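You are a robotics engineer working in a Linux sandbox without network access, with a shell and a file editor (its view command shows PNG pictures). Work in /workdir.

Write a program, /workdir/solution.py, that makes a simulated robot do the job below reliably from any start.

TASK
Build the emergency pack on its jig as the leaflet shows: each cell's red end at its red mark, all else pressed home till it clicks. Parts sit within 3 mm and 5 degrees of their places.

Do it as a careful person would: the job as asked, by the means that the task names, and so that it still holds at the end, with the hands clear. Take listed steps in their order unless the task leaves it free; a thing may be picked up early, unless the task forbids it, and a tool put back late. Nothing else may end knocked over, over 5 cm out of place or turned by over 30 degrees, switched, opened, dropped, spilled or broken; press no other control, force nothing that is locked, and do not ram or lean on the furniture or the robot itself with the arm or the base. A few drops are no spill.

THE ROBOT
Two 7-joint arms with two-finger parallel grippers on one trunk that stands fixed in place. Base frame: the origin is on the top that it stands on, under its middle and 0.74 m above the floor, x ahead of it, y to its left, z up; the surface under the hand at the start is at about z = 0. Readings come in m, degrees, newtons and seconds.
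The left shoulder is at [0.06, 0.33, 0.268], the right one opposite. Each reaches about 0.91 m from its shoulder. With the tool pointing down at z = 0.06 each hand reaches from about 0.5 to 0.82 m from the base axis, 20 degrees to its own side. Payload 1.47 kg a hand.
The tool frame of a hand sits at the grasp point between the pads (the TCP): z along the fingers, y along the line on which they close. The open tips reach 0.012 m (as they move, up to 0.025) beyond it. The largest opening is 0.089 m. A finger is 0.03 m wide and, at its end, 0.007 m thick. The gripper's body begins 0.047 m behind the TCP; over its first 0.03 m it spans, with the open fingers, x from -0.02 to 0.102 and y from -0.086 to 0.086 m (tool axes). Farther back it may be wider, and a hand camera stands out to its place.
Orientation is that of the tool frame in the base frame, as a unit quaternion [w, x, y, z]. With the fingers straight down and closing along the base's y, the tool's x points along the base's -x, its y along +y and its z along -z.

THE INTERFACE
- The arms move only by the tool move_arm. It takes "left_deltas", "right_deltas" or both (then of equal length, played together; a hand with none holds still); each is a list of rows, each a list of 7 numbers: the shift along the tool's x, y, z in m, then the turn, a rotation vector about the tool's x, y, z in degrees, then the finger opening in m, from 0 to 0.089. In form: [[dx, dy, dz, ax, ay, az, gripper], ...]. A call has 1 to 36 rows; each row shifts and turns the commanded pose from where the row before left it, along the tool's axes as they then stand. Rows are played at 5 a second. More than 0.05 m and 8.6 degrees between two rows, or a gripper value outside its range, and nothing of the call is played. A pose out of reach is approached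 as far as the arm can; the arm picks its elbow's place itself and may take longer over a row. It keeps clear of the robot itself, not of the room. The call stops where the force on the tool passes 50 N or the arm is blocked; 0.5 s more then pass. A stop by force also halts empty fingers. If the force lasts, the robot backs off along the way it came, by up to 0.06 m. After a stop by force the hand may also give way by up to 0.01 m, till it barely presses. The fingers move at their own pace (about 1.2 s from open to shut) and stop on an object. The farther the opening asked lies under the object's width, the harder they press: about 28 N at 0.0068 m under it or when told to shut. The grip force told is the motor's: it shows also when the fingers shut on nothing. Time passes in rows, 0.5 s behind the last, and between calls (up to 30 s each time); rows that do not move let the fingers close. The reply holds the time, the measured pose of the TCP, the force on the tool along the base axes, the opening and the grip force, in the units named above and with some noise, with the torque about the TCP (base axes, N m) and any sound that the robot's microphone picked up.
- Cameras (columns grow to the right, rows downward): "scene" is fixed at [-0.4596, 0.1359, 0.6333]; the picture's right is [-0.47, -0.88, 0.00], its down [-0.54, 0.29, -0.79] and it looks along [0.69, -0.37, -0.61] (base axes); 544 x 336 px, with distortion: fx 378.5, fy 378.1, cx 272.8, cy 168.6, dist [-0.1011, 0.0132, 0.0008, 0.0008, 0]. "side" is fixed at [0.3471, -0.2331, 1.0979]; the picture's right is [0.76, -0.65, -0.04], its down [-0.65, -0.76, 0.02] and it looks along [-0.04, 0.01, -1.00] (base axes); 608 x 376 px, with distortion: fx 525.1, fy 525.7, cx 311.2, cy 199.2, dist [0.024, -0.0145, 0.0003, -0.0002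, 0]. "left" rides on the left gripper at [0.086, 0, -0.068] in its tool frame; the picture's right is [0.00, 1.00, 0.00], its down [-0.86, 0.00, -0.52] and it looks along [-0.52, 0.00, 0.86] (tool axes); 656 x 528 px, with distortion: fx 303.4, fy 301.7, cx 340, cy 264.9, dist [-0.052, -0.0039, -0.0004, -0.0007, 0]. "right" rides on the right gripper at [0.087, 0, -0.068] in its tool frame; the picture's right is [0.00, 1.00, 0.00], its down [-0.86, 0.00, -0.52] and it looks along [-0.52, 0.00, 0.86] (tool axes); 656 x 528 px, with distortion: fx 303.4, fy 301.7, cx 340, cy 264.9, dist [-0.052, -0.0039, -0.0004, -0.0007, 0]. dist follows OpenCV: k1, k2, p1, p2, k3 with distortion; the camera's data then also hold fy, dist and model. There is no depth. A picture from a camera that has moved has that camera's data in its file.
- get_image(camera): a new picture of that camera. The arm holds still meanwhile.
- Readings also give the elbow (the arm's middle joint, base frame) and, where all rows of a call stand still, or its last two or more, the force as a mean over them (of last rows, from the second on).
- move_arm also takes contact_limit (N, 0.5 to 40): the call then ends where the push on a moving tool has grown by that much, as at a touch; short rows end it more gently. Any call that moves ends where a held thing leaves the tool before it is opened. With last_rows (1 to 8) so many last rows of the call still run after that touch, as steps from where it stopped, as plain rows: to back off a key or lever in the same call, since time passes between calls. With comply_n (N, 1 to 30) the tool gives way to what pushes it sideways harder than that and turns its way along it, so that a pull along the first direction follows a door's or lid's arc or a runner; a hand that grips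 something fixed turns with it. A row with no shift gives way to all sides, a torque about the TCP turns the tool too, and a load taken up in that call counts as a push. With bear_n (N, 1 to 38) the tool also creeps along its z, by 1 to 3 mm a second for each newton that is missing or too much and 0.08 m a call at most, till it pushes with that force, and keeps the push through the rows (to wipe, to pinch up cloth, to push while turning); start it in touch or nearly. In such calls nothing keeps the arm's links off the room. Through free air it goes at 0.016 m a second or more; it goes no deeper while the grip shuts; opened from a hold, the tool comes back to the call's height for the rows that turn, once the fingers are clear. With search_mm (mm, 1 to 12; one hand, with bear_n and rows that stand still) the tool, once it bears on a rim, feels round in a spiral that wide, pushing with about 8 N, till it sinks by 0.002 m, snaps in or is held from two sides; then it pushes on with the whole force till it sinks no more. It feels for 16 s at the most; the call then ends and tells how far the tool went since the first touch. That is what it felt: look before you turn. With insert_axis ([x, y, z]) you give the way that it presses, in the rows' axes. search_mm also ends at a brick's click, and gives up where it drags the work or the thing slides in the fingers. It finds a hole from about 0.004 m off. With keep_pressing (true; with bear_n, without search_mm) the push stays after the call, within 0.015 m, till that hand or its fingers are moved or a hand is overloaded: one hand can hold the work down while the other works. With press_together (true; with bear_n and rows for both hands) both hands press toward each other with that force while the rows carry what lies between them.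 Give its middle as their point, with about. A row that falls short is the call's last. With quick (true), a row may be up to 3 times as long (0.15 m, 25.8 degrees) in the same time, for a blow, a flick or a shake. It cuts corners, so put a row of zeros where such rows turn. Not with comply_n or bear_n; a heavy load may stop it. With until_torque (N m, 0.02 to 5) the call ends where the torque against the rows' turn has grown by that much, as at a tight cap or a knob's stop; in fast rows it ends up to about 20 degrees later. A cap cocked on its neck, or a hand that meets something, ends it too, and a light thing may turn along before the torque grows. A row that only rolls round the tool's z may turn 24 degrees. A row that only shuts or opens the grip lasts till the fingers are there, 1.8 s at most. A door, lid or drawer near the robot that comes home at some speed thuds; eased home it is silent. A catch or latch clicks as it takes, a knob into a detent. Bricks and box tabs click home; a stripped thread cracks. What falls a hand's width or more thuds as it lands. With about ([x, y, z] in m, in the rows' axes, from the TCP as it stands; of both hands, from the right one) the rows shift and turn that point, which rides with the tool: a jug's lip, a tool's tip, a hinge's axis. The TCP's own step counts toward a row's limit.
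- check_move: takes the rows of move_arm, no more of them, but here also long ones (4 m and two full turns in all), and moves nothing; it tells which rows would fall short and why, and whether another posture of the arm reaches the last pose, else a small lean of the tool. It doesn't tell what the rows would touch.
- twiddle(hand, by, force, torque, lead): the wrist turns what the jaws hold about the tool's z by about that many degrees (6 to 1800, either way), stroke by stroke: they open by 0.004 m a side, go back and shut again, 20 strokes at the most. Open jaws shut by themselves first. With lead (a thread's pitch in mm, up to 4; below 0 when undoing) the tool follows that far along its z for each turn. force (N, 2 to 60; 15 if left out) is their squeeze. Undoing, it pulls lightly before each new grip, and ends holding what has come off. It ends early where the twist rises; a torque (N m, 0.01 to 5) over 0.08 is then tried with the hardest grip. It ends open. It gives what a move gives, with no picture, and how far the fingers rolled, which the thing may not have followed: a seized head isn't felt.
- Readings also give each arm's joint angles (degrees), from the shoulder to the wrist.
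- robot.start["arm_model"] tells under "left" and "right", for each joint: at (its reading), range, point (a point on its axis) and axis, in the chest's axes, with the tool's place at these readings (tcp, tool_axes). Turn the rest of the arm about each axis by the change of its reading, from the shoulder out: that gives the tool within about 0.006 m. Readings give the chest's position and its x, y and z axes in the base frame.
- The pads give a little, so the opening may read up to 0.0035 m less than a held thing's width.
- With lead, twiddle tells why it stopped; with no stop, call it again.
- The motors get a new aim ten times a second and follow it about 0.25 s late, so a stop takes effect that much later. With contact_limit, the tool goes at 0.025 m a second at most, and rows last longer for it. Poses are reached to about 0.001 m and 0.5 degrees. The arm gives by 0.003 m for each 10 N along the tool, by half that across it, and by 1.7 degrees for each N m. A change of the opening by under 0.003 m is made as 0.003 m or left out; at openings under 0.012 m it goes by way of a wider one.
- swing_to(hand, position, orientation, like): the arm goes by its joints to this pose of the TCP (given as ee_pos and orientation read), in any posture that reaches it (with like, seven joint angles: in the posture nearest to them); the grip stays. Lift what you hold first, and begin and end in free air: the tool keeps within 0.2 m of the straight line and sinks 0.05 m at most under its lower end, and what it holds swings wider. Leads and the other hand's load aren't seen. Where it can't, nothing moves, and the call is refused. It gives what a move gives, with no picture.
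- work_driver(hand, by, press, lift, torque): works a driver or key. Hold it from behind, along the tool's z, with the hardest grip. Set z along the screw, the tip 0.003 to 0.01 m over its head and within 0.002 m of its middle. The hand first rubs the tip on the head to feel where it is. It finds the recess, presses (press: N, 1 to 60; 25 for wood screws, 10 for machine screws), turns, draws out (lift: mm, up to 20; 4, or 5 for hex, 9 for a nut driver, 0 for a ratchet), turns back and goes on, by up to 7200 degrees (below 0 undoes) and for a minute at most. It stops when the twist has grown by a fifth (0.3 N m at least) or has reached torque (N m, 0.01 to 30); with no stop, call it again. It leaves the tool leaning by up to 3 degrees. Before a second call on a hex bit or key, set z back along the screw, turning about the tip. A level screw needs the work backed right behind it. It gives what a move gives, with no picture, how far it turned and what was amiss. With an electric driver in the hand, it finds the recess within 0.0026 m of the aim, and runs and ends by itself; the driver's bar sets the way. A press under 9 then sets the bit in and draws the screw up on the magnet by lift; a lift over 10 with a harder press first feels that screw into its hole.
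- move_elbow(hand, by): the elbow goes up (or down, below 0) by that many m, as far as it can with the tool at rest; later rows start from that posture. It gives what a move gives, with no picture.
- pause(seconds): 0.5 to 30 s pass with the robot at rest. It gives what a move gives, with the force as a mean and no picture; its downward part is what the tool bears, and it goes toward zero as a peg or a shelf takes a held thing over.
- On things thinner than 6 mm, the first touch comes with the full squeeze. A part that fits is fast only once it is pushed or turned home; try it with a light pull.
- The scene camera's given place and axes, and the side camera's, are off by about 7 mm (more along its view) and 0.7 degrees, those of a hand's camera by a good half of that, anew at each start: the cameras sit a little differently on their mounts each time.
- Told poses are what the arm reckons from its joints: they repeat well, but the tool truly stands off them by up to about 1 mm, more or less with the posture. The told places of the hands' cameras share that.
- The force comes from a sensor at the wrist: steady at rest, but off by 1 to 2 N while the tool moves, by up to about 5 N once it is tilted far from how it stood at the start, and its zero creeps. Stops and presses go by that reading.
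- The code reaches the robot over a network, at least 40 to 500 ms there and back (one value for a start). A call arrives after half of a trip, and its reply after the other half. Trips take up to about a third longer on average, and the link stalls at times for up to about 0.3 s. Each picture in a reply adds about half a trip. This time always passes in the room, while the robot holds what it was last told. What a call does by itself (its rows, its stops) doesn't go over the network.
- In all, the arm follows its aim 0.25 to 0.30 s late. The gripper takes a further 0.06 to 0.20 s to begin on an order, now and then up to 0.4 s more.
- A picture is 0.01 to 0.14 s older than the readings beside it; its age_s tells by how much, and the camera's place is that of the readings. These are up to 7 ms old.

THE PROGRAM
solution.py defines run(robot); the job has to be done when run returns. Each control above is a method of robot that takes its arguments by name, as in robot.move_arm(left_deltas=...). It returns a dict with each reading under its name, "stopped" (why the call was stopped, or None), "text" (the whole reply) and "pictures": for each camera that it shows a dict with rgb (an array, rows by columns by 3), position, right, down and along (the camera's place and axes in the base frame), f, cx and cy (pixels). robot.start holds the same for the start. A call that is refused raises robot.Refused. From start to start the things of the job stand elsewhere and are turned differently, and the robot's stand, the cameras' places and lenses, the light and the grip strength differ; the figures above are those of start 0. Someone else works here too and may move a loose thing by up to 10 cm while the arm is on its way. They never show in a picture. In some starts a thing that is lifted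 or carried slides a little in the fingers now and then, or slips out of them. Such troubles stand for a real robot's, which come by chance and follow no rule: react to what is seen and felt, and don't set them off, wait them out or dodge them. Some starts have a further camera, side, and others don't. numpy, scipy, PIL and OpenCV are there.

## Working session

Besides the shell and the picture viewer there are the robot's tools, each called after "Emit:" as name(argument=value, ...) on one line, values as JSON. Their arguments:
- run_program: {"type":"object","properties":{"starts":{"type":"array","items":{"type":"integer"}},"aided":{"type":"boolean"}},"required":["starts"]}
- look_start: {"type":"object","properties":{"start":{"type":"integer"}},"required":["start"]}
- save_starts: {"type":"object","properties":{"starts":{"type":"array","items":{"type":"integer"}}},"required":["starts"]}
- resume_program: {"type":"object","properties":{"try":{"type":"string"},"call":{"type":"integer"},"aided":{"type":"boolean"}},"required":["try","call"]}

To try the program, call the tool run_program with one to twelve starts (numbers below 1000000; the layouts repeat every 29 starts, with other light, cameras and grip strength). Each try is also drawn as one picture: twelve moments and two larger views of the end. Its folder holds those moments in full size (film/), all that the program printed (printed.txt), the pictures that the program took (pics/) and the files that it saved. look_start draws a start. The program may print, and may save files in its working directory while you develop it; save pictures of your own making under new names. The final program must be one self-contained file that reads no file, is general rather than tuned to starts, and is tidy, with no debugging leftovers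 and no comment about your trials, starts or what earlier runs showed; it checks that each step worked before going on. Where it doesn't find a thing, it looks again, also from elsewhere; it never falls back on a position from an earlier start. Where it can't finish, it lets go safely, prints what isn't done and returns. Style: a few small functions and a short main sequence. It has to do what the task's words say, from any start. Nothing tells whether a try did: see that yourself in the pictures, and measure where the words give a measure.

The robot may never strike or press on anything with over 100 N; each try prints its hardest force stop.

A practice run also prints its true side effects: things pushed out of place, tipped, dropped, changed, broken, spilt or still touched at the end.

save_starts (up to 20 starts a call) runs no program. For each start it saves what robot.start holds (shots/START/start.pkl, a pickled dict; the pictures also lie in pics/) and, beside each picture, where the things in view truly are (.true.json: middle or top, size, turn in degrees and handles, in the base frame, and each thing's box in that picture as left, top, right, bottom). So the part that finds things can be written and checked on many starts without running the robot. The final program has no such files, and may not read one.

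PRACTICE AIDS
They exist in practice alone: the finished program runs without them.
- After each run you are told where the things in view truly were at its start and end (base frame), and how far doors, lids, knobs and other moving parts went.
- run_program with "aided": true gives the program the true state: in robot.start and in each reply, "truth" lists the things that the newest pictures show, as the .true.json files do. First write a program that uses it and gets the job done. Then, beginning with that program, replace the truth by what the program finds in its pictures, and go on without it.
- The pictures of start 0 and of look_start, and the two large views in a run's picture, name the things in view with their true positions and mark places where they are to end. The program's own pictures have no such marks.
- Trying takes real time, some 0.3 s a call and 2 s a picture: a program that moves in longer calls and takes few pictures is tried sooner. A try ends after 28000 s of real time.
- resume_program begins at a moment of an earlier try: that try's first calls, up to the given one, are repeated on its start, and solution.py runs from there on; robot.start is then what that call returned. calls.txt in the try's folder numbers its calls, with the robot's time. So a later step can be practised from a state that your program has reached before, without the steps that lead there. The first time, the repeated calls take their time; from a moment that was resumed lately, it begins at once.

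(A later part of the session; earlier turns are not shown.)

```bash
cd /workdir; ls; wc -l src/* dev/*; cat src/a_geom.py src/b1_shape.py
```

```text
dev
lay.py
pics
runs
shots
solution.py
src
start0
view
    80 src/a_geom.py
   103 src/b1_shape.py
   199 src/b2_see.py
   115 src/b3_parts.py
   135 src/b4_find.py
   138 src/c_kin.py
   169 src/d_arm.py
   264 src/e_bench.py
   116 src/f_plan.py
    71 dev/base.py
    23 dev/cam.py
    61 dev/dims.py
    13 dev/explore.py
    35 dev/explore2.py
    37 dev/kin.py
    51 dev/lib.py
   140 dev/m1.pkl
    45 dev/m1.py
    21 dev/m2.py
    37 dev/m3.py
    19 dev/mont.py
     6 dev/nolog.py
    29 dev/plantest.py
     1 dev/truth25.py
  1908 total
"""Builds the emergency pack on its jig, in the order of the leaflet.

Every part is found and measured with the hand cameras against a model of its shape. A part that lies
on its side or out of good reach is first stood up or moved to a free spot. It is then taken from
above, lined up with its seat in one picture, pressed till it clicks and looked at once more.
Poses are 4 x 4 matrices in the base frame, in metres; the shapes of the parts are in millimetres.
"""
import collections
import contextlib
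import functools
import itertools

import cv2
import numpy as np
from scipy.spatial import ConvexHull
from scipy.spatial.transform import Rotation

MM = 1e-3


class Trouble(Exception):
    """A step did not work out."""


# ---------------------------------------------------------------- poses

def shift(x=0., y=0., z=0.):
    T = np.eye(4)
    T[:3, 3] = x, y, z
    return T


def turn(x=0., y=0., z=0.):
    """The rotation by a rotation vector in degrees."""
    T = np.eye(4)
    T[:3, :3] = cv2.Rodrigues(np.radians([x, y, z]))[0]
    return T


def inverse(T):
    return np.linalg.inv(T)


def moved(T, points):
    return np.asarray(points) @ T[:3, :3].T + T[:3, 3]


def rotation_vector(T):
    return Rotation.from_matrix(T[:3, :3]).as_rotvec(degrees=True)


def gap(A, B):
    """How far two poses are apart: metres and degrees."""
    D = inverse(A) @ B
    return np.linalg.norm(D[:3, 3]), np.linalg.norm(rotation_vector(D))


def heading(v):
    return np.degrees(np.arctan2(v[1], v[0]))


def down(yaw=0., pitch=0.):
    """The tool pointing down, its camera facing along yaw; pitch swings the fingers that way."""
    return turn(z=yaw) @ turn(y=180 - pitch)


def raised(T, height):
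    return shift(z=height) @ T


def spun(T, point, x=0., y=0., yaw=0.):
    """A pose turned about the upright through a point, and shifted along the bench."""
    return shift(point[0] + x, point[1] + y) @ turn(z=yaw) @ shift(-point[0], -point[1]) @ T


def nudge(x):
    """A small change of pose: millimetres and degrees."""
    return shift(*np.multiply(x[:3], MM)) @ turn(*x[3:6])


# ---------------------------------------------------------------- shapes

COLOURS = {'bench': (66, 97, 130), 'white': (205, 207, 203), 'grey': (118, 124, 126), 'black': (42, 43, 44),
           'red': (180, 58, 55), 'orange': (204, 118, 50), 'yellow': (200, 178, 62), 'green': (54, 139, 75),
           'lime': (105, 181, 88), 'olive': (55, 97, 64), 'blue': (40, 80, 170), 'wall': (78, 108, 106),
           'hidden': (1, 1, 1)}
CODE = {name: code for code, name in enumerate(COLOURS)}


def box(colour, x, y, z, bevel=0.):
    """A box between these limits, its edges bevelled."""
    corners = np.array(list(itertools.product(x, y, z)), float)
    inward = -bevel * np.sign(corners - corners.mean(0))
    return colour, np.concatenate([corners + inward * (1 - axis) for axis in np.eye(3)])


def drum(colour, x, y, *profile):
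    """A round piece about an upright axis, from its (radius, height) pairs."""
    angles = np.arange(24) * np.pi / 12
    return colour, np.array([(x + r * np.cos(a), y + r * np.sin(a), z) for r, z in profile for a in angles])


def patch(colour, x, y, z):
    return box(colour, x, y, (z, z + .05))


def spot(colour, x, y, radius, z):
    return drum(colour, x, y, (radius, z), (radius, z + .05))


def about(middle, size):
    return middle - size / 2, middle + size / 2


def crosses(eye, rays, low, high):
    """Which rays pass through the box between two corners."""
    with np.errstate(divide='ignore', invalid='ignore'):
        a, b = (low - eye) / rays, (high - eye) / rays
    return np.maximum(np.minimum(a, b).max(-1), 0) < np.maximum(a, b).min(-1)


class Shape:
    """A thing made of coloured convex pieces."""

    def __init__(self, *pieces):
        self.hulls = [ConvexHull(vertices * MM) for _, vertices in pieces]
        self.planes = [np.unique(hull.equations.round(7), axis=0) for hull in self.hulls]
        self.colours = np.array([CODE[colour] for colour, _ in pieces])
        self.corners = np.concatenate([hull.points for hull in self.hulls])
        self.low, self.high = self.corners.min(0), self.corners.max(0)
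        self.middle, self.size = (self.low + self.high) / 2, self.high - self.low

    def hit(self, pose, rays):
        """The depth and the piece that rays from the origin meet first; the shape is at pose."""
        eye, rays = inverse(pose)[:3, 3], rays @ pose[:3, :3]
        depth, piece = np.full(len(rays), np.inf), np.full(len(rays), -1)
        near = np.flatnonzero(crosses(eye, rays, self.low, self.high))
        with np.errstate(divide='ignore', invalid='ignore'):
            for index, planes in enumerate(self.planes if len(near) else []):
                slope = planes[:, :3] @ rays[near].T
                t = -(planes[:, :3] @ eye + planes[:, 3])[:, None] / slope
                enter, leave = np.where(slope < 0, t, 0).max(0), np.where(slope >= 0, t, np.inf).min(0)
                first = (enter < leave) & (enter > 0) & (enter < depth[near])
                depth[near[first]], piece[near[first]] = enter[first], index
        return depth, piece

    def edges(self):
        """Samples along all edges: their piece, place and direction, and the two faces that meet there."""
        samples = []
        for owner, hull in enumerate(self.hulls):
            for a, (corners, neighbours) in enumerate(zip(hull.simplices, hull.neighbors)):
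                for k, b in enumerate(neighbours):
                    if a < b and hull.equations[a, :3] @ hull.equations[b, :3] < .9999:
                        p, q = hull.points[np.delete(corners, k)]
                        length = np.linalg.norm(q - p)
                        count = int(min(length / MM + .6, 14 + length / MM / 4))
                        samples += [(owner, *(p + (q - p) * (n + .5) / count), *(q - p) / length,
                                     *hull.equations[[a, b]].ravel()) for n in range(count)]
        samples = np.array(samples)
        return samples[:, 0].astype(int), samples[:, 1:4], samples[:, 4:7], samples[:, 7:].reshape(-1, 2, 4)

    def skin(self):
        """Samples of the surface: their place, their outward direction times their area, and their colour."""
        scatter = self.middle + self.size * np.random.default_rng(0).uniform(-.48, .48, (1500, 3))
        samples = []
        for way in np.r_[np.eye(3), -np.eye(3)]:
            eye = self.middle + 20 * way
            depth, piece = self.hit(shift(*-eye), scatter - eye)
            for colour in np.unique(self.colours[piece[piece >= 0]]):
                found = np.flatnonzero((piece >= 0) & (self.colours[piece] == colour))
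                area = len(found) / len(found[:20]) / abs(way @ self.size)
                samples += [(*(eye + depth[i] * (scatter[i] - eye)), *way * area, colour) for i in found[:20]]
        samples = np.array(samples)
        return samples[:, :3], samples[:, 3:6], samples[:, 6].astype(int)

    def frame(self, margin=0., count=5):
        """Points along the edges of the box around the shape."""
        grid = np.array(list(itertools.product(np.linspace(-1, 1, count), repeat=3)))
        return self.middle + grid[(abs(grid) == 1).sum(1) > 1] * (self.size / 2 + margin)
```

```bash
cd /workdir; cat src/b2_see.py src/b3_parts.py
```

```text
# ---------------------------------------------------------------- pictures

PALETTE = np.array(list(COLOURS.values()), np.float32)
FAMILY = np.array([CODE[{'white': 'grey', 'lime': 'green', 'olive': 'green'}.get(name, name)] for name in COLOURS])


def chroma(rgb):
    return (rgb + .3) / (rgb.sum(-1, keepdims=True) + .9)


def balance(rgb):
    """A picture smoothed a little, with the blue of the bench brought to its known shade."""
    hue, saturation, value = cv2.split(cv2.cvtColor(rgb, cv2.COLOR_RGB2HSV))
    mat = rgb[(hue > 97) & (hue < 116) & (saturation > 80) & (value > 35)]
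    gain = PALETTE[CODE['bench']] / np.median(mat, 0) if len(mat) > 2000 else 1
    return cv2.GaussianBlur((rgb * gain).astype(np.float32), (0, 0), .6)


def classify(rgb):
    """The code of the nearest known colour for each pixel."""
    codes = np.array([CODE[name] for name in COLOURS if name not in ('white', 'black', 'blue', 'hidden')], np.uint8)
    shares, known, light = chroma(rgb), chroma(PALETTE[codes]), rgb.mean(2)
    classes = codes[(shares @ known.T - (known ** 2).sum(1) / 2).argmax(2)]
    classes[(classes == CODE['bench']) & (shares[..., 2] - shares[..., 1] > .16)] = CODE['blue']
    dull = (classes == CODE['grey']) | (classes == CODE['wall'])
    classes[(light < 18) | dull & (light < 78)] = CODE['black']
    return classes


class Picture:
    """A picture with its camera. scene lists the known things in view; those in riders move with the camera."""

    def __init__(self, data, correction=np.eye(4)):
        self.rgb, self.told, self.scene, self.riders = balance(data['rgb']), shift(*data['position']), [], {}
        self.told[:3, :3] = Rotation.from_matrix(np.transpose([data['right'], data['down'], data['along']])).as_matrix()
        self.camera = self.told @ correction
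        self.focal = np.array([data['f'], data.get('fy', data['f'])])
        self.centre = np.array([data['cx'], data['cy']])
        self.lens = np.array(data.get('dist', [0] * 5), float)
        self.classes = classify(self.rgb)

    @property
    def eye(self):
        return self.camera[:3, 3]

    def pixels(self, local):
        """Where points given in the camera's frame show."""
        x, y = np.moveaxis(local[..., :2] / np.maximum(local[..., 2:], 1e-3), -1, 0)
        k1, k2, p1, p2, k3 = self.lens
        r2 = np.minimum(x * x + y * y, 3)
        k = 1 + r2 * (k1 + r2 * (k2 + r2 * k3))
        bent = [x * k + 2 * p1 * x * y + p2 * (r2 + 2 * x * x), y * k + p1 * (r2 + 2 * y * y) + 2 * p2 * x * y]
        return np.stack(bent, -1) * self.focal + self.centre

    def project(self, points):
        return self.pixels(moved(inverse(self.camera), points))

    def rays(self, pixels):
        """The directions of pixels in the camera's frame."""
        flat = (np.reshape(pixels, (-1, 1, 2)) - self.centre) / self.focal
        flat = cv2.undistortPointsIter(flat, np.eye(3), self.lens, None, None, (cv2.TERM_CRITERIA_COUNT, 12, 0))
        return np.c_[flat[:, 0], np.ones(len(flat))]

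    def ground(self, pixels, height):
        """The points at this height that show at the pixels."""
        rays = self.rays(pixels) @ self.camera[:3, :3].T
        return self.eye + rays * ((height - self.eye[2]) / np.minimum(rays[:, 2:], -1e-3))

    def inside(self, pixels, border=4):
        return ((pixels > border) & (pixels < np.subtract(self.rgb.shape[1::-1], border + 1))).all(-1)

    def colour_at(self, pixels):
        inside = self.inside(pixels, 0)
        x, y = np.moveaxis(np.where(inside[..., None], pixels + .5, 0).astype(int), -1, 0)
        return np.where(inside, self.classes[y, x], CODE['hidden'])

    def hide(self, covered):
        """Marks as hidden the pixels for whose rays (base frame) the function holds."""
        height, width = self.classes.shape
        grid = np.stack(np.meshgrid(np.arange(1.5, width, 4), np.arange(1.5, height, 4)), -1)
        rays = self.rays(grid) @ self.camera[:3, :3].T
        mask = covered(rays / np.linalg.norm(rays, axis=1)[:, None]).reshape(grid.shape[:2]).astype(np.uint8)
        self.classes[cv2.resize(mask, (width, height), interpolation=cv2.INTER_NEAREST) > 0] = CODE['hidden']

    def blobs(self, family):
        """The patches of a family of colours: their middles, and their areas as if they were on the bench."""
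        mask = cv2.morphologyEx((FAMILY[self.classes] == family).astype(np.uint8), cv2.MORPH_OPEN, np.ones((2, 2)))
        _, _, stats, middles = cv2.connectedComponentsWithStats(mask)
        for area, middle in zip(stats[1:, 4], middles[1:] - .5):
            if area > 12:
                sight = moved(inverse(self.camera), self.ground(middle, .01)[0])
                if np.linalg.norm(sight) < 1.6:
                    yield middle, area * sight[2] ** 3 / np.linalg.norm(sight) / self.focal.prod()

    def cast(self, pixels, thing, local):
        """For each pixel the depth, the colour and the piece of the thing (or -1) that the models show there."""
        rays = self.rays(pixels)
        depth, piece = thing.kind.shape.hit(local, rays)
        colour = np.where(piece < 0, CODE['bench'], thing.kind.shape.colours[piece])
        for other, pose in ({other: inverse(self.camera) @ other.pose for other in self.scene} | self.riders).items():
            if other is not thing:
                d, p = other.kind.shape.hit(pose, rays)
                nearer = d < depth - MM * (piece >= 0)
                depth[nearer], colour[nearer], piece[nearer] = d[nearer], other.kind.shape.colours[p[nearer]], -1
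        return depth, colour, piece


def sample(image, pixels):
    pixels = pixels.astype(np.float32)
    return cv2.remap(image, pixels[..., 0], pixels[..., 1], cv2.INTER_LINEAR, borderMode=cv2.BORDER_REPLICATE)


def outline(picture, thing, local):
    """The points of a thing that show as borders between colours, their normals and the colours on both sides."""
    owner, points, along, faces = thing.kind.shape.edges
    sides, placed = faces @ inverse(local)[:, 3], moved(local, points)
    index = np.flatnonzero(sides[:, 0] * sides[:, 1] < 0)
    index = index[picture.inside(picture.pixels(placed[index])) & (placed[index, 2] > .02)]
    if not len(index):
        return np.zeros((0, 3)), np.zeros((0, 2)), np.zeros((2, 0, 3))
    pixels = picture.pixels(placed[index])
    tangent = picture.pixels(placed[index] + along[index] @ local[:3, :3].T * MM) - pixels
    normal = tangent[:, ::-1] * (1, -1) / (np.linalg.norm(tangent, axis=1)[:, None] + 1e-9)
    found = picture.cast(np.r_[pixels - 1.5 * normal, pixels + 1.5 * normal], thing, local)
    depth, colour, piece = (np.reshape(v, (2, -1)) for v in found)
    own = piece == owner[index]
    keep = (own[0] != own[1]) & (colour[0] != colour[1]) & (colour != CODE['hidden']).all(0)
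    keep &= np.where(own[0], depth[1], depth[0]) > placed[index, 2] - 2 * MM
    return points[index[keep]], normal[keep], PALETTE[colour[:, keep]]


def find_edges(picture, pixels, normals, colours, reach):
    """How far along its normal each expected border lies in the picture, and how clear it is."""
    if not len(pixels):
        return np.zeros(0), np.zeros(0)
    steps = np.arange(-reach - 2, reach + 2.1, .5)
    lines = pixels[:, None] + steps[:, None] * normals[:, None]
    across = normals[:, None, ::-1] * (1, -1)
    profile = sum(sample(picture.rgb, lines + side * across) for side in (-1, 0, 1)) / 3
    slope = np.linalg.norm(profile[:, 2:] - profile[:, :-2], axis=2)[:, 2:-2]
    hue, light = (chroma(colours[1]) - chroma(colours[0]))[:, None], (colours[1] - colours[0]).mean(1)[:, None]
    size = np.linalg.norm(hue, axis=2)
    by_hue = ((chroma(profile[:, 6:]) - chroma(profile[:, :-6])) * hue).sum(2) / (.4 * size ** 2 + 1e-9)
    by_light = (abs(light) < 100) | ((profile[:, 6:] - profile[:, :-6]).sum(2) * light > 0)
    fitting = np.clip(np.where(size > .04, by_hue, by_light), 0, 1)[:, 1:-1]
    middle, each = slope[:, 1:-1], np.arange(len(pixels))
    score = ((middle >= slope[:, :-2]) & (middle > slope[:, 2:])) * fitting ** 2 * np.sqrt(middle)
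    best = np.argmax(score * (1 - .3 * (steps[4:-4] / reach) ** 2), 1)
    before, top, after = (slope[each, best + k] for k in range(3))
    offset = steps[4 + best] + .25 * np.clip((before - after) / np.minimum(before - 2 * top + after, -1e-6), -1, 1)
    return offset, np.clip(score[each, best] - 1.5, 0, 2) / 2


def adjust(views, place, sigma, reaches):
    """Fits parameters to the edges in pictures.

    views lists (picture, thing); place(x) gives the pose of each thing in its camera's frame; sigma says how far
    each parameter may be from 0. Returns the parameters and the share of the edges that agree with them.
    """
    x, free, support = np.zeros(len(sigma)), np.flatnonzero(sigma), 0.
    for reach in reaches:
        seen, clear = [], []
        for (picture, thing), local in zip(views, place(x)):
            points, normals, colours = outline(picture, thing, local)
            pixels = picture.pixels(moved(local, points))
            offset, weight = find_edges(picture, pixels, normals, colours, reach)
            seen.append((picture, points, normals, (pixels * normals).sum(1) + offset))
            clear.append(weight)
        clear = np.concatenate(clear)
        if len(clear) < 10:
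            return x, 0.

        def misfit(x):
            return np.concatenate([(picture.pixels(moved(local, points)) * normals).sum(1) - found
                                   for (picture, points, normals, found), local in zip(seen, place(x))])

        error = misfit(x)
        J = np.stack([(misfit(x + .01 * np.eye(len(x))[k]) - error) / .01 for k in free], 1)
        dx, prior = np.zeros(len(free)), 1 / np.array(sigma, float)[free] ** 2
        for width in np.geomspace(reach, max(.5, reach / 5), 6):
            weight = clear / (1 + ((error + J @ dx) / width) ** 2) ** 2
            dx = -np.linalg.solve((J.T * weight) @ J + np.diag(prior), (J.T * weight) @ error + prior * x[free])
        x[free] += dx
        support = np.mean((clear > .1) / (1 + (error + J @ dx) ** 4))
    return x, support


def settle(thing, pictures, reaches=(5, 3, 2), sigma=(3, 3, 0, 0, 0, 8)):
    """The pose of a thing on the bench that fits the pictures best, and how well it does."""
    around = shift(*thing.middle)

    def pose(x):
        return around @ nudge(x) @ inverse(around) @ thing.pose

    x, support = adjust([(picture, thing) for picture in pictures],
                        lambda x: [inverse(picture.camera) @ pose(x) for picture in pictures], sigma, reaches)
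    return pose(x), support


# ---------------------------------------------------------------- the parts and their places

def resting(shape, *turns):
    """The poses in which a shape lies on the bench after these turns, its middle over the origin."""
    poses = [shift(*-moved(T, shape.middle)) @ T for T in turns]
    return [raised(T, -moved(T, shape.corners)[:, 2].min()) for T in poses]


class Kind:
    """A kind of thing. It is recognised by its mark colour, and looks the same after its twin turns.

    It is held over the point hold (x, y, lowest fingertip height), across width, with the camera facing along
    facing. It first meets its seat entry millimetres above it. socket is the size of the hole in its bottom.
    """

    def __init__(self, name, mark, pieces, hold=(0, 0, 0), facing=0, width=0, entry=0, twins=(0,), socket=None):
        self.name, self.mark, self.shape, self.socket = name, CODE[mark], Shape(*pieces), socket
        self.hold, self.facing, self.width, self.entry = np.multiply(hold, MM), facing, width * MM, entry * MM
        self.twins = [turn(z=angle) for angle in twins]
        self.small = self.shape.size.max() < .025
        falls = [turn(x=90), turn(y=90), turn(x=180)] if self.small else []
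        self.rests = resting(self.shape, turn(), *falls)


def brick(name, colour, size, socket, hold, facing, *marks):
    body = box(colour, about(0, size[0]), about(0, size[1]), (0, size[2]), .7)
    return Kind(name, colour, [body, *marks], hold, facing, size[0 if facing else 1], 4.7, (0, 180), socket)


def knob(name, colour, stem):
    pieces = [drum(colour, 0, 0, (7.9, 3), (7.9, 11.7), (5.8, 13.8)), drum(colour, 0, 0, (stem, 0), (stem, 3))]
    return Kind(name, colour, pieces, (0, 0, 4.5), 0, 16, 3, range(0, 360, 30))


def hood(colour, half, closed):
    """The walls of the lid and of the cover, closed at one end."""
    return [box(colour, (-half, half), (-28.9, 28.9), (27.5, 29.9)),
            box(colour, (closed * (half - 2.5), closed * half), (-28.9, 28.9), (0, 29.9)),
            *[box(colour, (-half, half), (side * 26.5, side * 28.9), (0, 29.9)) for side in (-1, 1)]]


BAYS = ((34.25, 1), (68.5, -1), (102.75, 1))
JIG = Kind('jig', 'grey', [patch('grey', (-160, 160), (-50, 50), 7.95),
                           *[drum('yellow', x, 10, (2.75, 8), (2.75, 15.3), (1.2, 18.6)) for x in (-135, 135)]])
LEAFLET = Kind('leaflet', 'grey', [patch('white', (-210, 210), (0, 326), 0)])
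LEAN = turn(x=54)
CASE = Kind('case', 'red', [
    box('white', (-128, 128), (-29, 29), (0, 3)), box('white', (-142, 142), (1, 19), (0, 2.9)),
    *[box('white', (-125, 125), (23 * side, 26 * side), (1, 10.7)) for side in (-1, 1)],
    *[box('white', (122 * side, 125 * side), (-26, 26), (1, 10.7)) for side in (-1, 1)],
    *[box('white', about(x + side, 2.5), (-16, 16), (1, 16)) for x, _ in BAYS for side in (-13.25, 13.25)],
    *[patch('red', about(x, 16), about(14.8 * side, 10.2), 3) for x, side in BAYS]], (5, 0, 4), 0, 52, 10.6)
BOARD = Kind('board', 'yellow', [
    box('olive', (-53, 53), (-22, 22), (0, 1.6)),
    patch('orange', about(-42, 15.3), about(11.2, 20.4), 1.6), box('black', about(-42, 5.6), about(11.2, 11), (1, 6.2)),
    patch('lime', about(-42, 15.3), about(-11.2, 20.4), 1.6), box('black', about(-42, 5.6), about(-11.2, 8), (1, 6.2)),
    patch('blue', about(-5, 18.2), about(10.5, 18.4), 1.6), box('black', about(-5, 9.6), about(10.5, 8.3), (1, 6.2)),
    patch('red', about(-5, 20.2), about(-13, 13.1), 1.6), box('black', about(-5, 11), about(-13, 3.9), (1, 6.2)),
    *[box('yellow', (20, 38), (2.5 * side, 10 * side), (1.6, 18.5), .8) for side in (-1, 1)],
    box('black', (19.8, 38.2), (-3.45, 3.45), (1.6, 18.8)),
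    *[drum('black', 46, y, (3.7, 1.6), (3.7, 10.4)) for y in (-4, -14)]], (25, 0, 8), 0, 20, 6.5)
FUSE = brick('fuse', 'red', (19, 11, 16), (11.5, 4.5), (0, 0, 6), 0, patch('white', (-6, 6), (-2.5, 2.5), 16))
RELAY = brick('relay', 'blue', (17, 16, 16.7), (10, 9), (0, 2, 6), 90, patch('white', (-5.5, 5.5), (-4, 4), 16.7))
GREEN = brick('green terminal', 'lime', (13, 16, 16), (6, 8.5), (0, 2, 6), 90)
ORANGE = brick('orange terminal', 'orange', (13, 19, 16), (6, 11.5), (0, 4, 6), 90)
CORD = brick('cord grip', 'black', (12, 18, 17), (6, 10), (0, 4, 9), 90)
CELL = Kind('cell', 'yellow', [(colour, points[:, [1, 2, 0]] + (0, 0, 11.5)) for colour, points in (
    drum('yellow', 0, 0, (10.2, -21.2), (11.45, -20), (11.45, 11)), spot('grey', 0, 0, 5, 21.2),
    drum('red', 0, 0, (11.45, 11), (11.45, 20), (10.2, 21.2)))], (0, 0, 9), 0, 43, 13)
CELL.twins = [shift(z=.0115) @ turn(y=angle) @ shift(z=-.0115) for angle in (0, -15, 15, -30, 30)]
CELL.rests = [raised(CELL.rests[0], 3.5 * MM), CELL.rests[0]]
LID = Kind('lid', 'green', [*hood('white', 96, 1), patch('green', (-10, 90), (-23, 23), 29.9),
                            *[spot(colour, x, 0, 10.5, 29.9) for colour, x in (('red', -70), ('green', -35))],
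                            *[spot('white', x, 0, 8.3, 29.95) for x in (-70, -35)]], (5, 0, 10), 0, 58, 7.7)
COVER = Kind('cover', 'yellow', [*hood('grey', 30, -1), ('yellow', np.array([
    (x, y, z) for x, y in ((-14.1, -11.9), (14.1, -11.9), (0, 13.8)) for z in (29.9, 29.95)]))], (0, 0, 10), 0, 58, 7.7)
LENS, BUTTON = knob('lens', 'green', 3.5), knob('button', 'red', 4.5)


def place(x, y, z, yaw=0):
    return shift(x * MM, y * MM, z * MM) @ turn(z=yaw)


# The leaflet's steps: each part with its seat on the jig, whose x runs from the terminals to the cells.
STEPS = [(CASE, place(0, 0, 8)), (BOARD, place(-42, 0, 13)),
         (FUSE, place(-47, -13, 14.6)), (RELAY, place(-47, 10.5, 14.6)),
         (GREEN, place(-84, -11.2, 14.6, 180)), (ORANGE, place(-84, 11.2, 14.6)),
         (CORD, place(-111, -11.75, 11, 180)), (CORD, place(-111, 11.75, 11)),
         *[(CELL, place(x, 0, 11, 90 - 90 * side)) for x, side in BAYS],
         (LID, place(32, 0, 11)), (COVER, place(-98, 0, 11)), (LENS, place(-3, 0, 38)), (BUTTON, place(-38, 0, 38))]
KINDS = sorted({kind.name: kind for kind, _ in STEPS}.values(), key=lambda kind: -kind.shape.size.max())


class Thing:
    """A thing where it was last seen, from how far, and how well it matched."""

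    def __init__(self, kind, pose, distance=0., score=1.):
        self.kind, self.pose, self.distance, self.score, self.sure = kind, pose, distance, score, False

    @property
    def middle(self):
        return moved(self.pose, self.kind.shape.middle)

    @property
    def upright(self):
        return self.pose[2, 2] > .8

    @property
    def merit(self):
        return self.score - self.distance + .3 * self.sure + .3 * (not self.kind.small)

    def block(self):
        return block(self.pose @ shift(*self.kind.shape.middle), self.kind.shape.size / 2)
```

```bash
cd /workdir; cat src/b4_find.py src/c_kin.py
```

```text
# ---------------------------------------------------------------- finding things in a picture

LIKENESS = .75 * (FAMILY[:, None] == FAMILY) + .25 * np.eye(len(COLOURS))
LIKENESS[CODE['white'], CODE['grey']] = 1
LIKENESS[[CODE['grey'], CODE['white'], CODE['black']], [CODE['black'], CODE['black'], CODE['grey']]] = .5
LIKENESS[:, CODE['hidden']] = .45


def agreement(picture, kind, poses):
    """How well the colours on and around a thing at each of the poses agree with the picture, from 0 to 1."""
    shape, local = kind.shape, inverse(picture.camera) @ np.reshape(poses, (-1, 4, 4))
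    points, areas, colours = shape.skin
    ring = shape.frame(2.5 * MM + .015 * shape.size.max())
    R, t = local[:, :3, :3], local[:, None, :3, 3]
    seen = picture.colour_at(picture.pixels(np.r_[points, ring] @ R.transpose(0, 2, 1) + t))
    eye = -t @ R
    weight = np.maximum(((eye - points) * areas).sum(2), 0)
    groups = colours[:, None] == np.unique(colours)
    shares = weight @ groups + 1e-9
    matches = (weight * LIKENESS[colours, seen[:, :len(points)]]) @ groups / shares
    shares = np.sqrt(shares / shares.sum(1, keepdims=True))
    around = np.full(len(COLOURS), .1)
    around[[CODE[name] for name in ('bench', 'wall', 'hidden', 'black')]] = 1, .7, .6, .5
    around[FAMILY == FAMILY[kind.mark]] = 0
    free = ~crosses(eye, ring - eye, shape.low - MM, shape.high + MM)
    clear = (free * around[seen[:, len(points):]]).sum(1) / (free.sum(1) + 1e-9)
    return np.exp((shares * np.log(matches + .03)).sum(1) / shares.sum(1)) * clear


def planar(x, y, yaw):
    """Poses along the bench, for many places at once."""
    x, y, yaw = np.broadcast_arrays(x, y, np.radians(yaw))
    T = np.tile(np.eye(4), (yaw.size, 1, 1))
    T[:, 0, 3], T[:, 1, 3], T[:, 1, 0], T[:, 0, 0] = x.ravel(), y.ravel(), np.sin(yaw).ravel(), np.cos(yaw).ravel()
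    T[:, 0, 1], T[:, 1, 1] = -T[:, 1, 0], T[:, 0, 0]
    return T


def climb(rate, poses, spread, rounds=4):
    """The best pose near the given ones, by scattering ever closer around those that rate highest."""
    random = np.random.default_rng(0)
    for narrowing in .6 ** np.arange(rounds):
        best = np.repeat(poses[np.argsort(-rate(poses))[:4]], 12, 0)
        steps = random.normal(0, narrowing, (3, len(best))) * (np.arange(len(best)) % 12 > 0)
        poses = best @ planar(steps[0] * spread, steps[1] * spread / 2, steps[2] * 6)
    rates = rate(poses)
    return poses[rates.argmax()], rates.max()


def match(picture, kind, rest, pixel):
    """The thing of this kind that agrees best with the picture, given that a mark of it shows at the pixel."""
    shape, poses = kind.shape, []
    yaws = np.arange(0, 360, 15 if kind.small else 6)
    for hull in itertools.compress(shape.hulls[:1] if kind.small else shape.hulls, shape.colours == kind.mark):
        mark = moved(rest, hull.points.mean(0))
        poses.append(planar(*picture.ground(pixel, mark[2])[0, :2], yaws) @ shift(-mark[0], -mark[1]))
    pose, score = climb(lambda poses: agreement(picture, kind, poses @ rest), np.concatenate(poses),
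                        .08 * shape.size.max(), 2 if kind.small else 5)
    return Thing(kind, pose @ rest, np.linalg.norm(pose[:3, 3] - picture.eye), score)


def shows(picture, thing, pixel, margin=3 * MM):
    """Whether the pixel lies on a thing."""
    local, shape = inverse(thing.pose) @ picture.camera, thing.kind.shape
    return crosses(local[:3, 3], picture.rays(pixel)[0] @ local[:3, :3].T, shape.low - margin, shape.high + margin)


def candidates(picture, kind, taken):
    """The things of one kind that the patches of its mark colour may belong to, outside the things taken."""
    marked = max(hull.area for hull in itertools.compress(kind.shape.hulls, kind.shape.colours == kind.mark))
    for pixel, area in picture.blobs(FAMILY[kind.mark]):
        if .04 * marked < area < .7 * marked and not any(shows(picture, thing, pixel) for thing in taken):
            thing = max((match(picture, kind, rest, pixel) for rest in kind.rests[:3]), key=lambda t: t.score)
            if thing.score > .3 and not kind.small:
                thing.pose, support = settle(thing, [picture], (16, 8, 4, 2), (8, 8, 0, 0, 0, 8))
                thing.score = (agreement(picture, kind, thing.pose)[0] + support) / 2
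            if thing.score > .5:
                yield thing


def detect(picture, kinds, known):
    """The things of these kinds that a picture shows beside the known ones; the large ones are found first."""
    found = list(known)
    for small in (False, True):
        things = [thing for kind in kinds if kind.small == small for thing in candidates(picture, kind, found)]
        for thing in sorted(things, key=lambda thing: -thing.score):
            if not any(overlap(thing, other) for other in found):
                found.append(thing)
    return found[len(known):]


def overlap(a, b):
    """Whether two things would take up the same room."""
    return any((abs(moved(inverse(p.pose), q.middle) - p.kind.shape.middle) < p.kind.shape.size / 2 + 5 * MM).all()
               for p, q in ((a, b), (b, a)))


def socket_evidence(thing, picture):
    """Up to 1 where a picture shows the socket of a brick as expected, down to -1 where it should and does not."""
    if thing.kind.socket is None:
        return 0.
    sight = moved(inverse(thing.pose), picture.eye)
    facing = np.clip((-sight[2] / np.linalg.norm(sight) - .15) / .2, 0, 1)
    grid = np.array([(x, y, 0) for x in (-1, -.5, 0, .5, 1) for y in (-1, -.5, 0, .5, 1)])
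    hole, face = np.multiply((*thing.kind.socket, 0), MM / 2), thing.kind.shape.size / 2
    points = np.stack([grid * hole * .6, grid / np.maximum(abs(grid).max(1), .1)[:, None] * (hole + face) / 2])
    pixels = picture.project(moved(thing.pose, points))
    if (picture.colour_at(pixels) == CODE['hidden']).any():
        return 0.
    inner, rim = sample(picture.rgb, pixels).max(2).astype(float)
    return facing * np.clip((.84 - np.percentile(inner, 75) / (np.percentile(rim, 40) + 1)) / .1, -1, 1)


def identify(kinds, pictures, middle):
    """The ways in which a small thing near a point may lie, the likeliest first, without repeats."""
    first, guesses = pictures[0], []
    for kind in kinds:
        for rest in kind.rests:
            start = match(first, kind, rest, first.project(middle))
            for yaw in (0, 90, 180, 270):
                thing = Thing(kind, spun(start.pose, start.middle, yaw=yaw))
                if not any(alike(thing, other) for other in guesses):
                    thing.pose, support = settle(thing, pictures, (4, 2))
                    thing.score = support + np.mean([agreement(picture, kind, thing.pose) for picture in pictures])
                    evidence = [socket_evidence(thing, picture) for picture in pictures]
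                    thing.score += .3 * max(evidence, key=abs)
                    guesses.append(thing)
    guesses.sort(key=lambda thing: -thing.score)
    return [thing for i, thing in enumerate(guesses) if not any(alike(thing, other) for other in guesses[:i])]


def alike(a, b):
    return a.kind is b.kind and any(gap(a.pose @ twin, b.pose)[1] < 20 for twin in a.kind.twins)


# ---------------------------------------------------------------- kinematics and clearance

class Chain:
    """The kinematics of one arm, for many postures at once."""

    def __init__(self, model, chest):
        self.at, self.limits = np.radians(model['at']), np.radians(model['range'])
        self.points = np.array(model['point']) + chest
        self.axes = np.array(model['axis']) / np.linalg.norm(model['axis'], axis=1)[:, None]
        self.skews = np.array([np.cross(np.eye(3), a) for a in self.axes])
        self.tcp = np.array(model['tcp']) + chest
        self.tool = Rotation.from_matrix(np.transpose(model['tool_axes'])).as_matrix()
        self.foot, self.sense = self.points[0, :2], np.sign(self.axes[0, 2])

    def forward(self, q):
        """Tool poses, joint places and joint axes."""
        angles = np.atleast_2d(q) - self.at
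        R, t, places, axes = np.eye(3), np.zeros((len(angles), 3)), [], []
        for a, point, axis, K in zip(angles.T[..., None, None], self.points, self.axes, self.skews):
            places.append(R @ point + t)
            R = R @ (np.eye(3) + np.sin(a) * K + (1 - np.cos(a)) * (K @ K))
            axes.append(R @ axis)
            t = places[-1] - R @ point
        T = np.tile(np.eye(4), (len(angles), 1, 1))
        T[:, :3, :3], T[:, :3, 3] = R @ self.tool, R @ self.tcp + t
        return T, np.stack(places, 1), np.stack(axes, 1)

    def plain_posture(self, T):
        """A first guess for each pose, with the elbow up."""
        azimuth = np.arctan2(*(T[:, :2, 3] - .25 * T[:, :2, 2] - self.foot).T[::-1])
        roll = (np.arctan2(-T[:, 0, 1], T[:, 1, 1]) - azimuth) % (2 * np.pi) - np.pi
        q = np.tile(np.radians([0, 10, 0, 120, 0, 50, 0]), (len(T), 1))
        q[:, 0], q[:, 6] = self.sense * azimuth, -self.sense * roll
        return q

    def solve(self, T, near=None):
        """Joint angles for the poses T, and which of them are reached."""
        T = np.reshape(T, (-1, 4, 4))
        q = self.plain_posture(T) if near is None else np.zeros((len(T), 7)) + near
        for step in range(40 if near is None else 14):
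            now, places, axes = self.forward(q)
            twist = Rotation.from_matrix(T[:, :3, :3] @ now[:, :3, :3].transpose(0, 2, 1)).as_rotvec()
            error = np.c_[T[:, :3, 3] - now[:, :3, 3], .2 * twist]
            J = np.concatenate([np.cross(axes, now[:, None, :3, 3] - places), .2 * axes], 2)
            weight, aim = np.zeros_like(q), np.clip(q, -2.5, 2.5)
            if near is None and step < 32:
                weight[:, 2], aim[:, 2], weight[:, 6] = 1e-5, 0, 1e-4 * (abs(q[:, 6]) > 2.5)
            H = J @ J.transpose(0, 2, 1) + np.eye(7) * (weight[:, None] + (1e-3 if step < 6 else 3e-5))
            dq = np.linalg.solve(H, J @ error[..., None] + (weight * (aim - q))[..., None])[..., 0]
            dq /= np.maximum(1, abs(dq).max(1) / .3)[:, None]
            q = np.clip(q + dq, self.limits[:, 0] + .05, self.limits[:, 1] - .05)
        return q, np.linalg.norm(error, axis=1) < 3e-4

    def strain(self, q):
        """How awkward postures are: a twisted elbow, and joints near their ends."""
        room = np.minimum(q - self.limits[:, 0], self.limits[:, 1] - q)
        wanted = np.radians([20, 20, 20, 12, 20, 20, 40])
        return (np.maximum(0, 1 - room / wanted) ** 2).sum(1) * 3 + q[:, 2] ** 2 + np.maximum(0, .8 - q[:, 3]) * 2


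def tip_reach(opening):
    """How far the fingertips stand beyond the TCP at an opening."""
    return np.sqrt(.05 ** 2 - (opening / 2 - .011) ** 2) - .0253


def hand_balls(opening):
    """The hand as balls (x, y, z, radius) in the tool frame."""
    half, tip = opening / 2 / MM, tip_reach(opening) / MM
    side = [(x, half + y, tip - z, 0) for x in (-15, -7.5, 0, 7.5, 15) for y in (0, 6.5) for z in (0, 9, 18, 28)]
    side += [(x, half + 11.5, tip - z, 0) for x in (-7, 7) for z in (7, 17, 27)]
    side += [(0, half + 9, tip - 46, 15), (0, half + 24, tip - 60, 14), (0, 41 + .72 * half, -42 - .55 * half, 15),
             (0, 30, -66, 28), (0, 22, -100, 34), (-44, 7, -90, 17), (-44, 7, -107, 17)]
    middle = [(0, 0, -66, 27), (0, 0, -135, 44), (0, 10, -170, 47), (0, 0, -215, 44), (0, 0, -255, 44),
              (95, 0, -81, 20), (72, 0, -99, 10), (52, 0, -112, 10)]
    return np.array(side + [(x, -y, z, r) for x, y, z, r in side] + middle) * MM


@functools.cache
def hand_kind(millimetres):
    """The hand as its camera sees it: the pads exactly, the rest generously."""
    half, tip = millimetres / 2, tip_reach(millimetres * MM) / MM
    pad = [(x * side, half + y, tip - z) for side in (-1, 1) for y in (0, 6.5) for x, z in ((13, 0), (15, 2), (15, 39))]
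    links = [(x * side, y, z) for side in (-1, 1) for x, y, z in (
        (9, half + 5, tip - 6), (9, half + 13, tip - 6), (17, half + 1, tip - 36), (17, half + 24, tip - 36),
        (17, half - 8, tip - 55), (22, 0, -50), (22, 62 + .72 * half, -45))]
    pieces = [(colour, np.multiply(points, (1, side, 1))) for colour, points in (('black', pad), ('hidden', links))
              for side in (-1, 1)]
    return Kind('hand', 'black', [box('hidden', (-30, 34), (-70, 70), (-130, -44)), *pieces])


def arm_balls(places):
    """The arm as balls, from its joint places: (postures, balls, 4)."""
    links = [(0, 2, (.5, .75, 1), .065), (3, 5, (0, .2, .4, .6, .8, 1), .065), (5, 6, (.5,), .05)]
    return np.stack([np.c_[places[:, a] + s * (places[:, b] - places[:, a]), np.full(len(places), r)]
                     for a, b, steps, r in links for s in steps], 1)


def block(T, half, rounding=0.):
    """An obstacle: a box of these half sizes at T, grown by a radius."""
    return inverse(T), np.array(half, float), rounding


TOP = block(shift(z=-1), (5, 5, 1))


def clearance(balls, blocks):
    """The least distance between the balls of each posture and the obstacles."""
    least = np.full(len(balls), np.inf)
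    for into, half, rounding in blocks:
        d = abs(moved(into, balls[..., :3].reshape(-1, 3))).reshape(len(balls), -1, 3) - half
        outside = np.maximum(d, 0)
        distance = np.sqrt((outside * outside).sum(2)) + np.minimum(d.max(2), 0)
        least = np.minimum(least, (distance - balls[..., 3]).min(1) - rounding)
    return least


def blocked(eye, rays, blocks):
    """Which unit rays from a point meet an obstacle."""
    met = np.zeros(len(rays), bool)
    for into, half, rounding in blocks:
        start = moved(into, eye)
        if half.any():
            met |= crosses(start, rays @ into[:3, :3].T, -half - rounding, half + rounding)
        else:
            met |= -rays @ start > np.sqrt(max(start @ start - rounding ** 2, 0))
    return met


def stand_blocks(feet):
    """The robot's fixed pieces: the camera pole and the feet of the arms."""
    blocks = [block(shift(z=.02), (0, 0, .02), .06), block(shift(-.02, 0, .098), (.08, .02, .004), .012),
              block(shift(-.065, 0, .41) @ turn(y=-12), (0, 0, .32), .022)]
    for x, y in feet:
        blocks += [block(shift(x, y, 0), (0, 0, 0), .066), block(shift(x, y, .11), (0, 0, .11), .05),
                   block(shift(x - .07, y, .04), (.02, .015, .01), .01), block(shift(x, y, .28), (0, 0, .02), .1)]
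    return blocks
```

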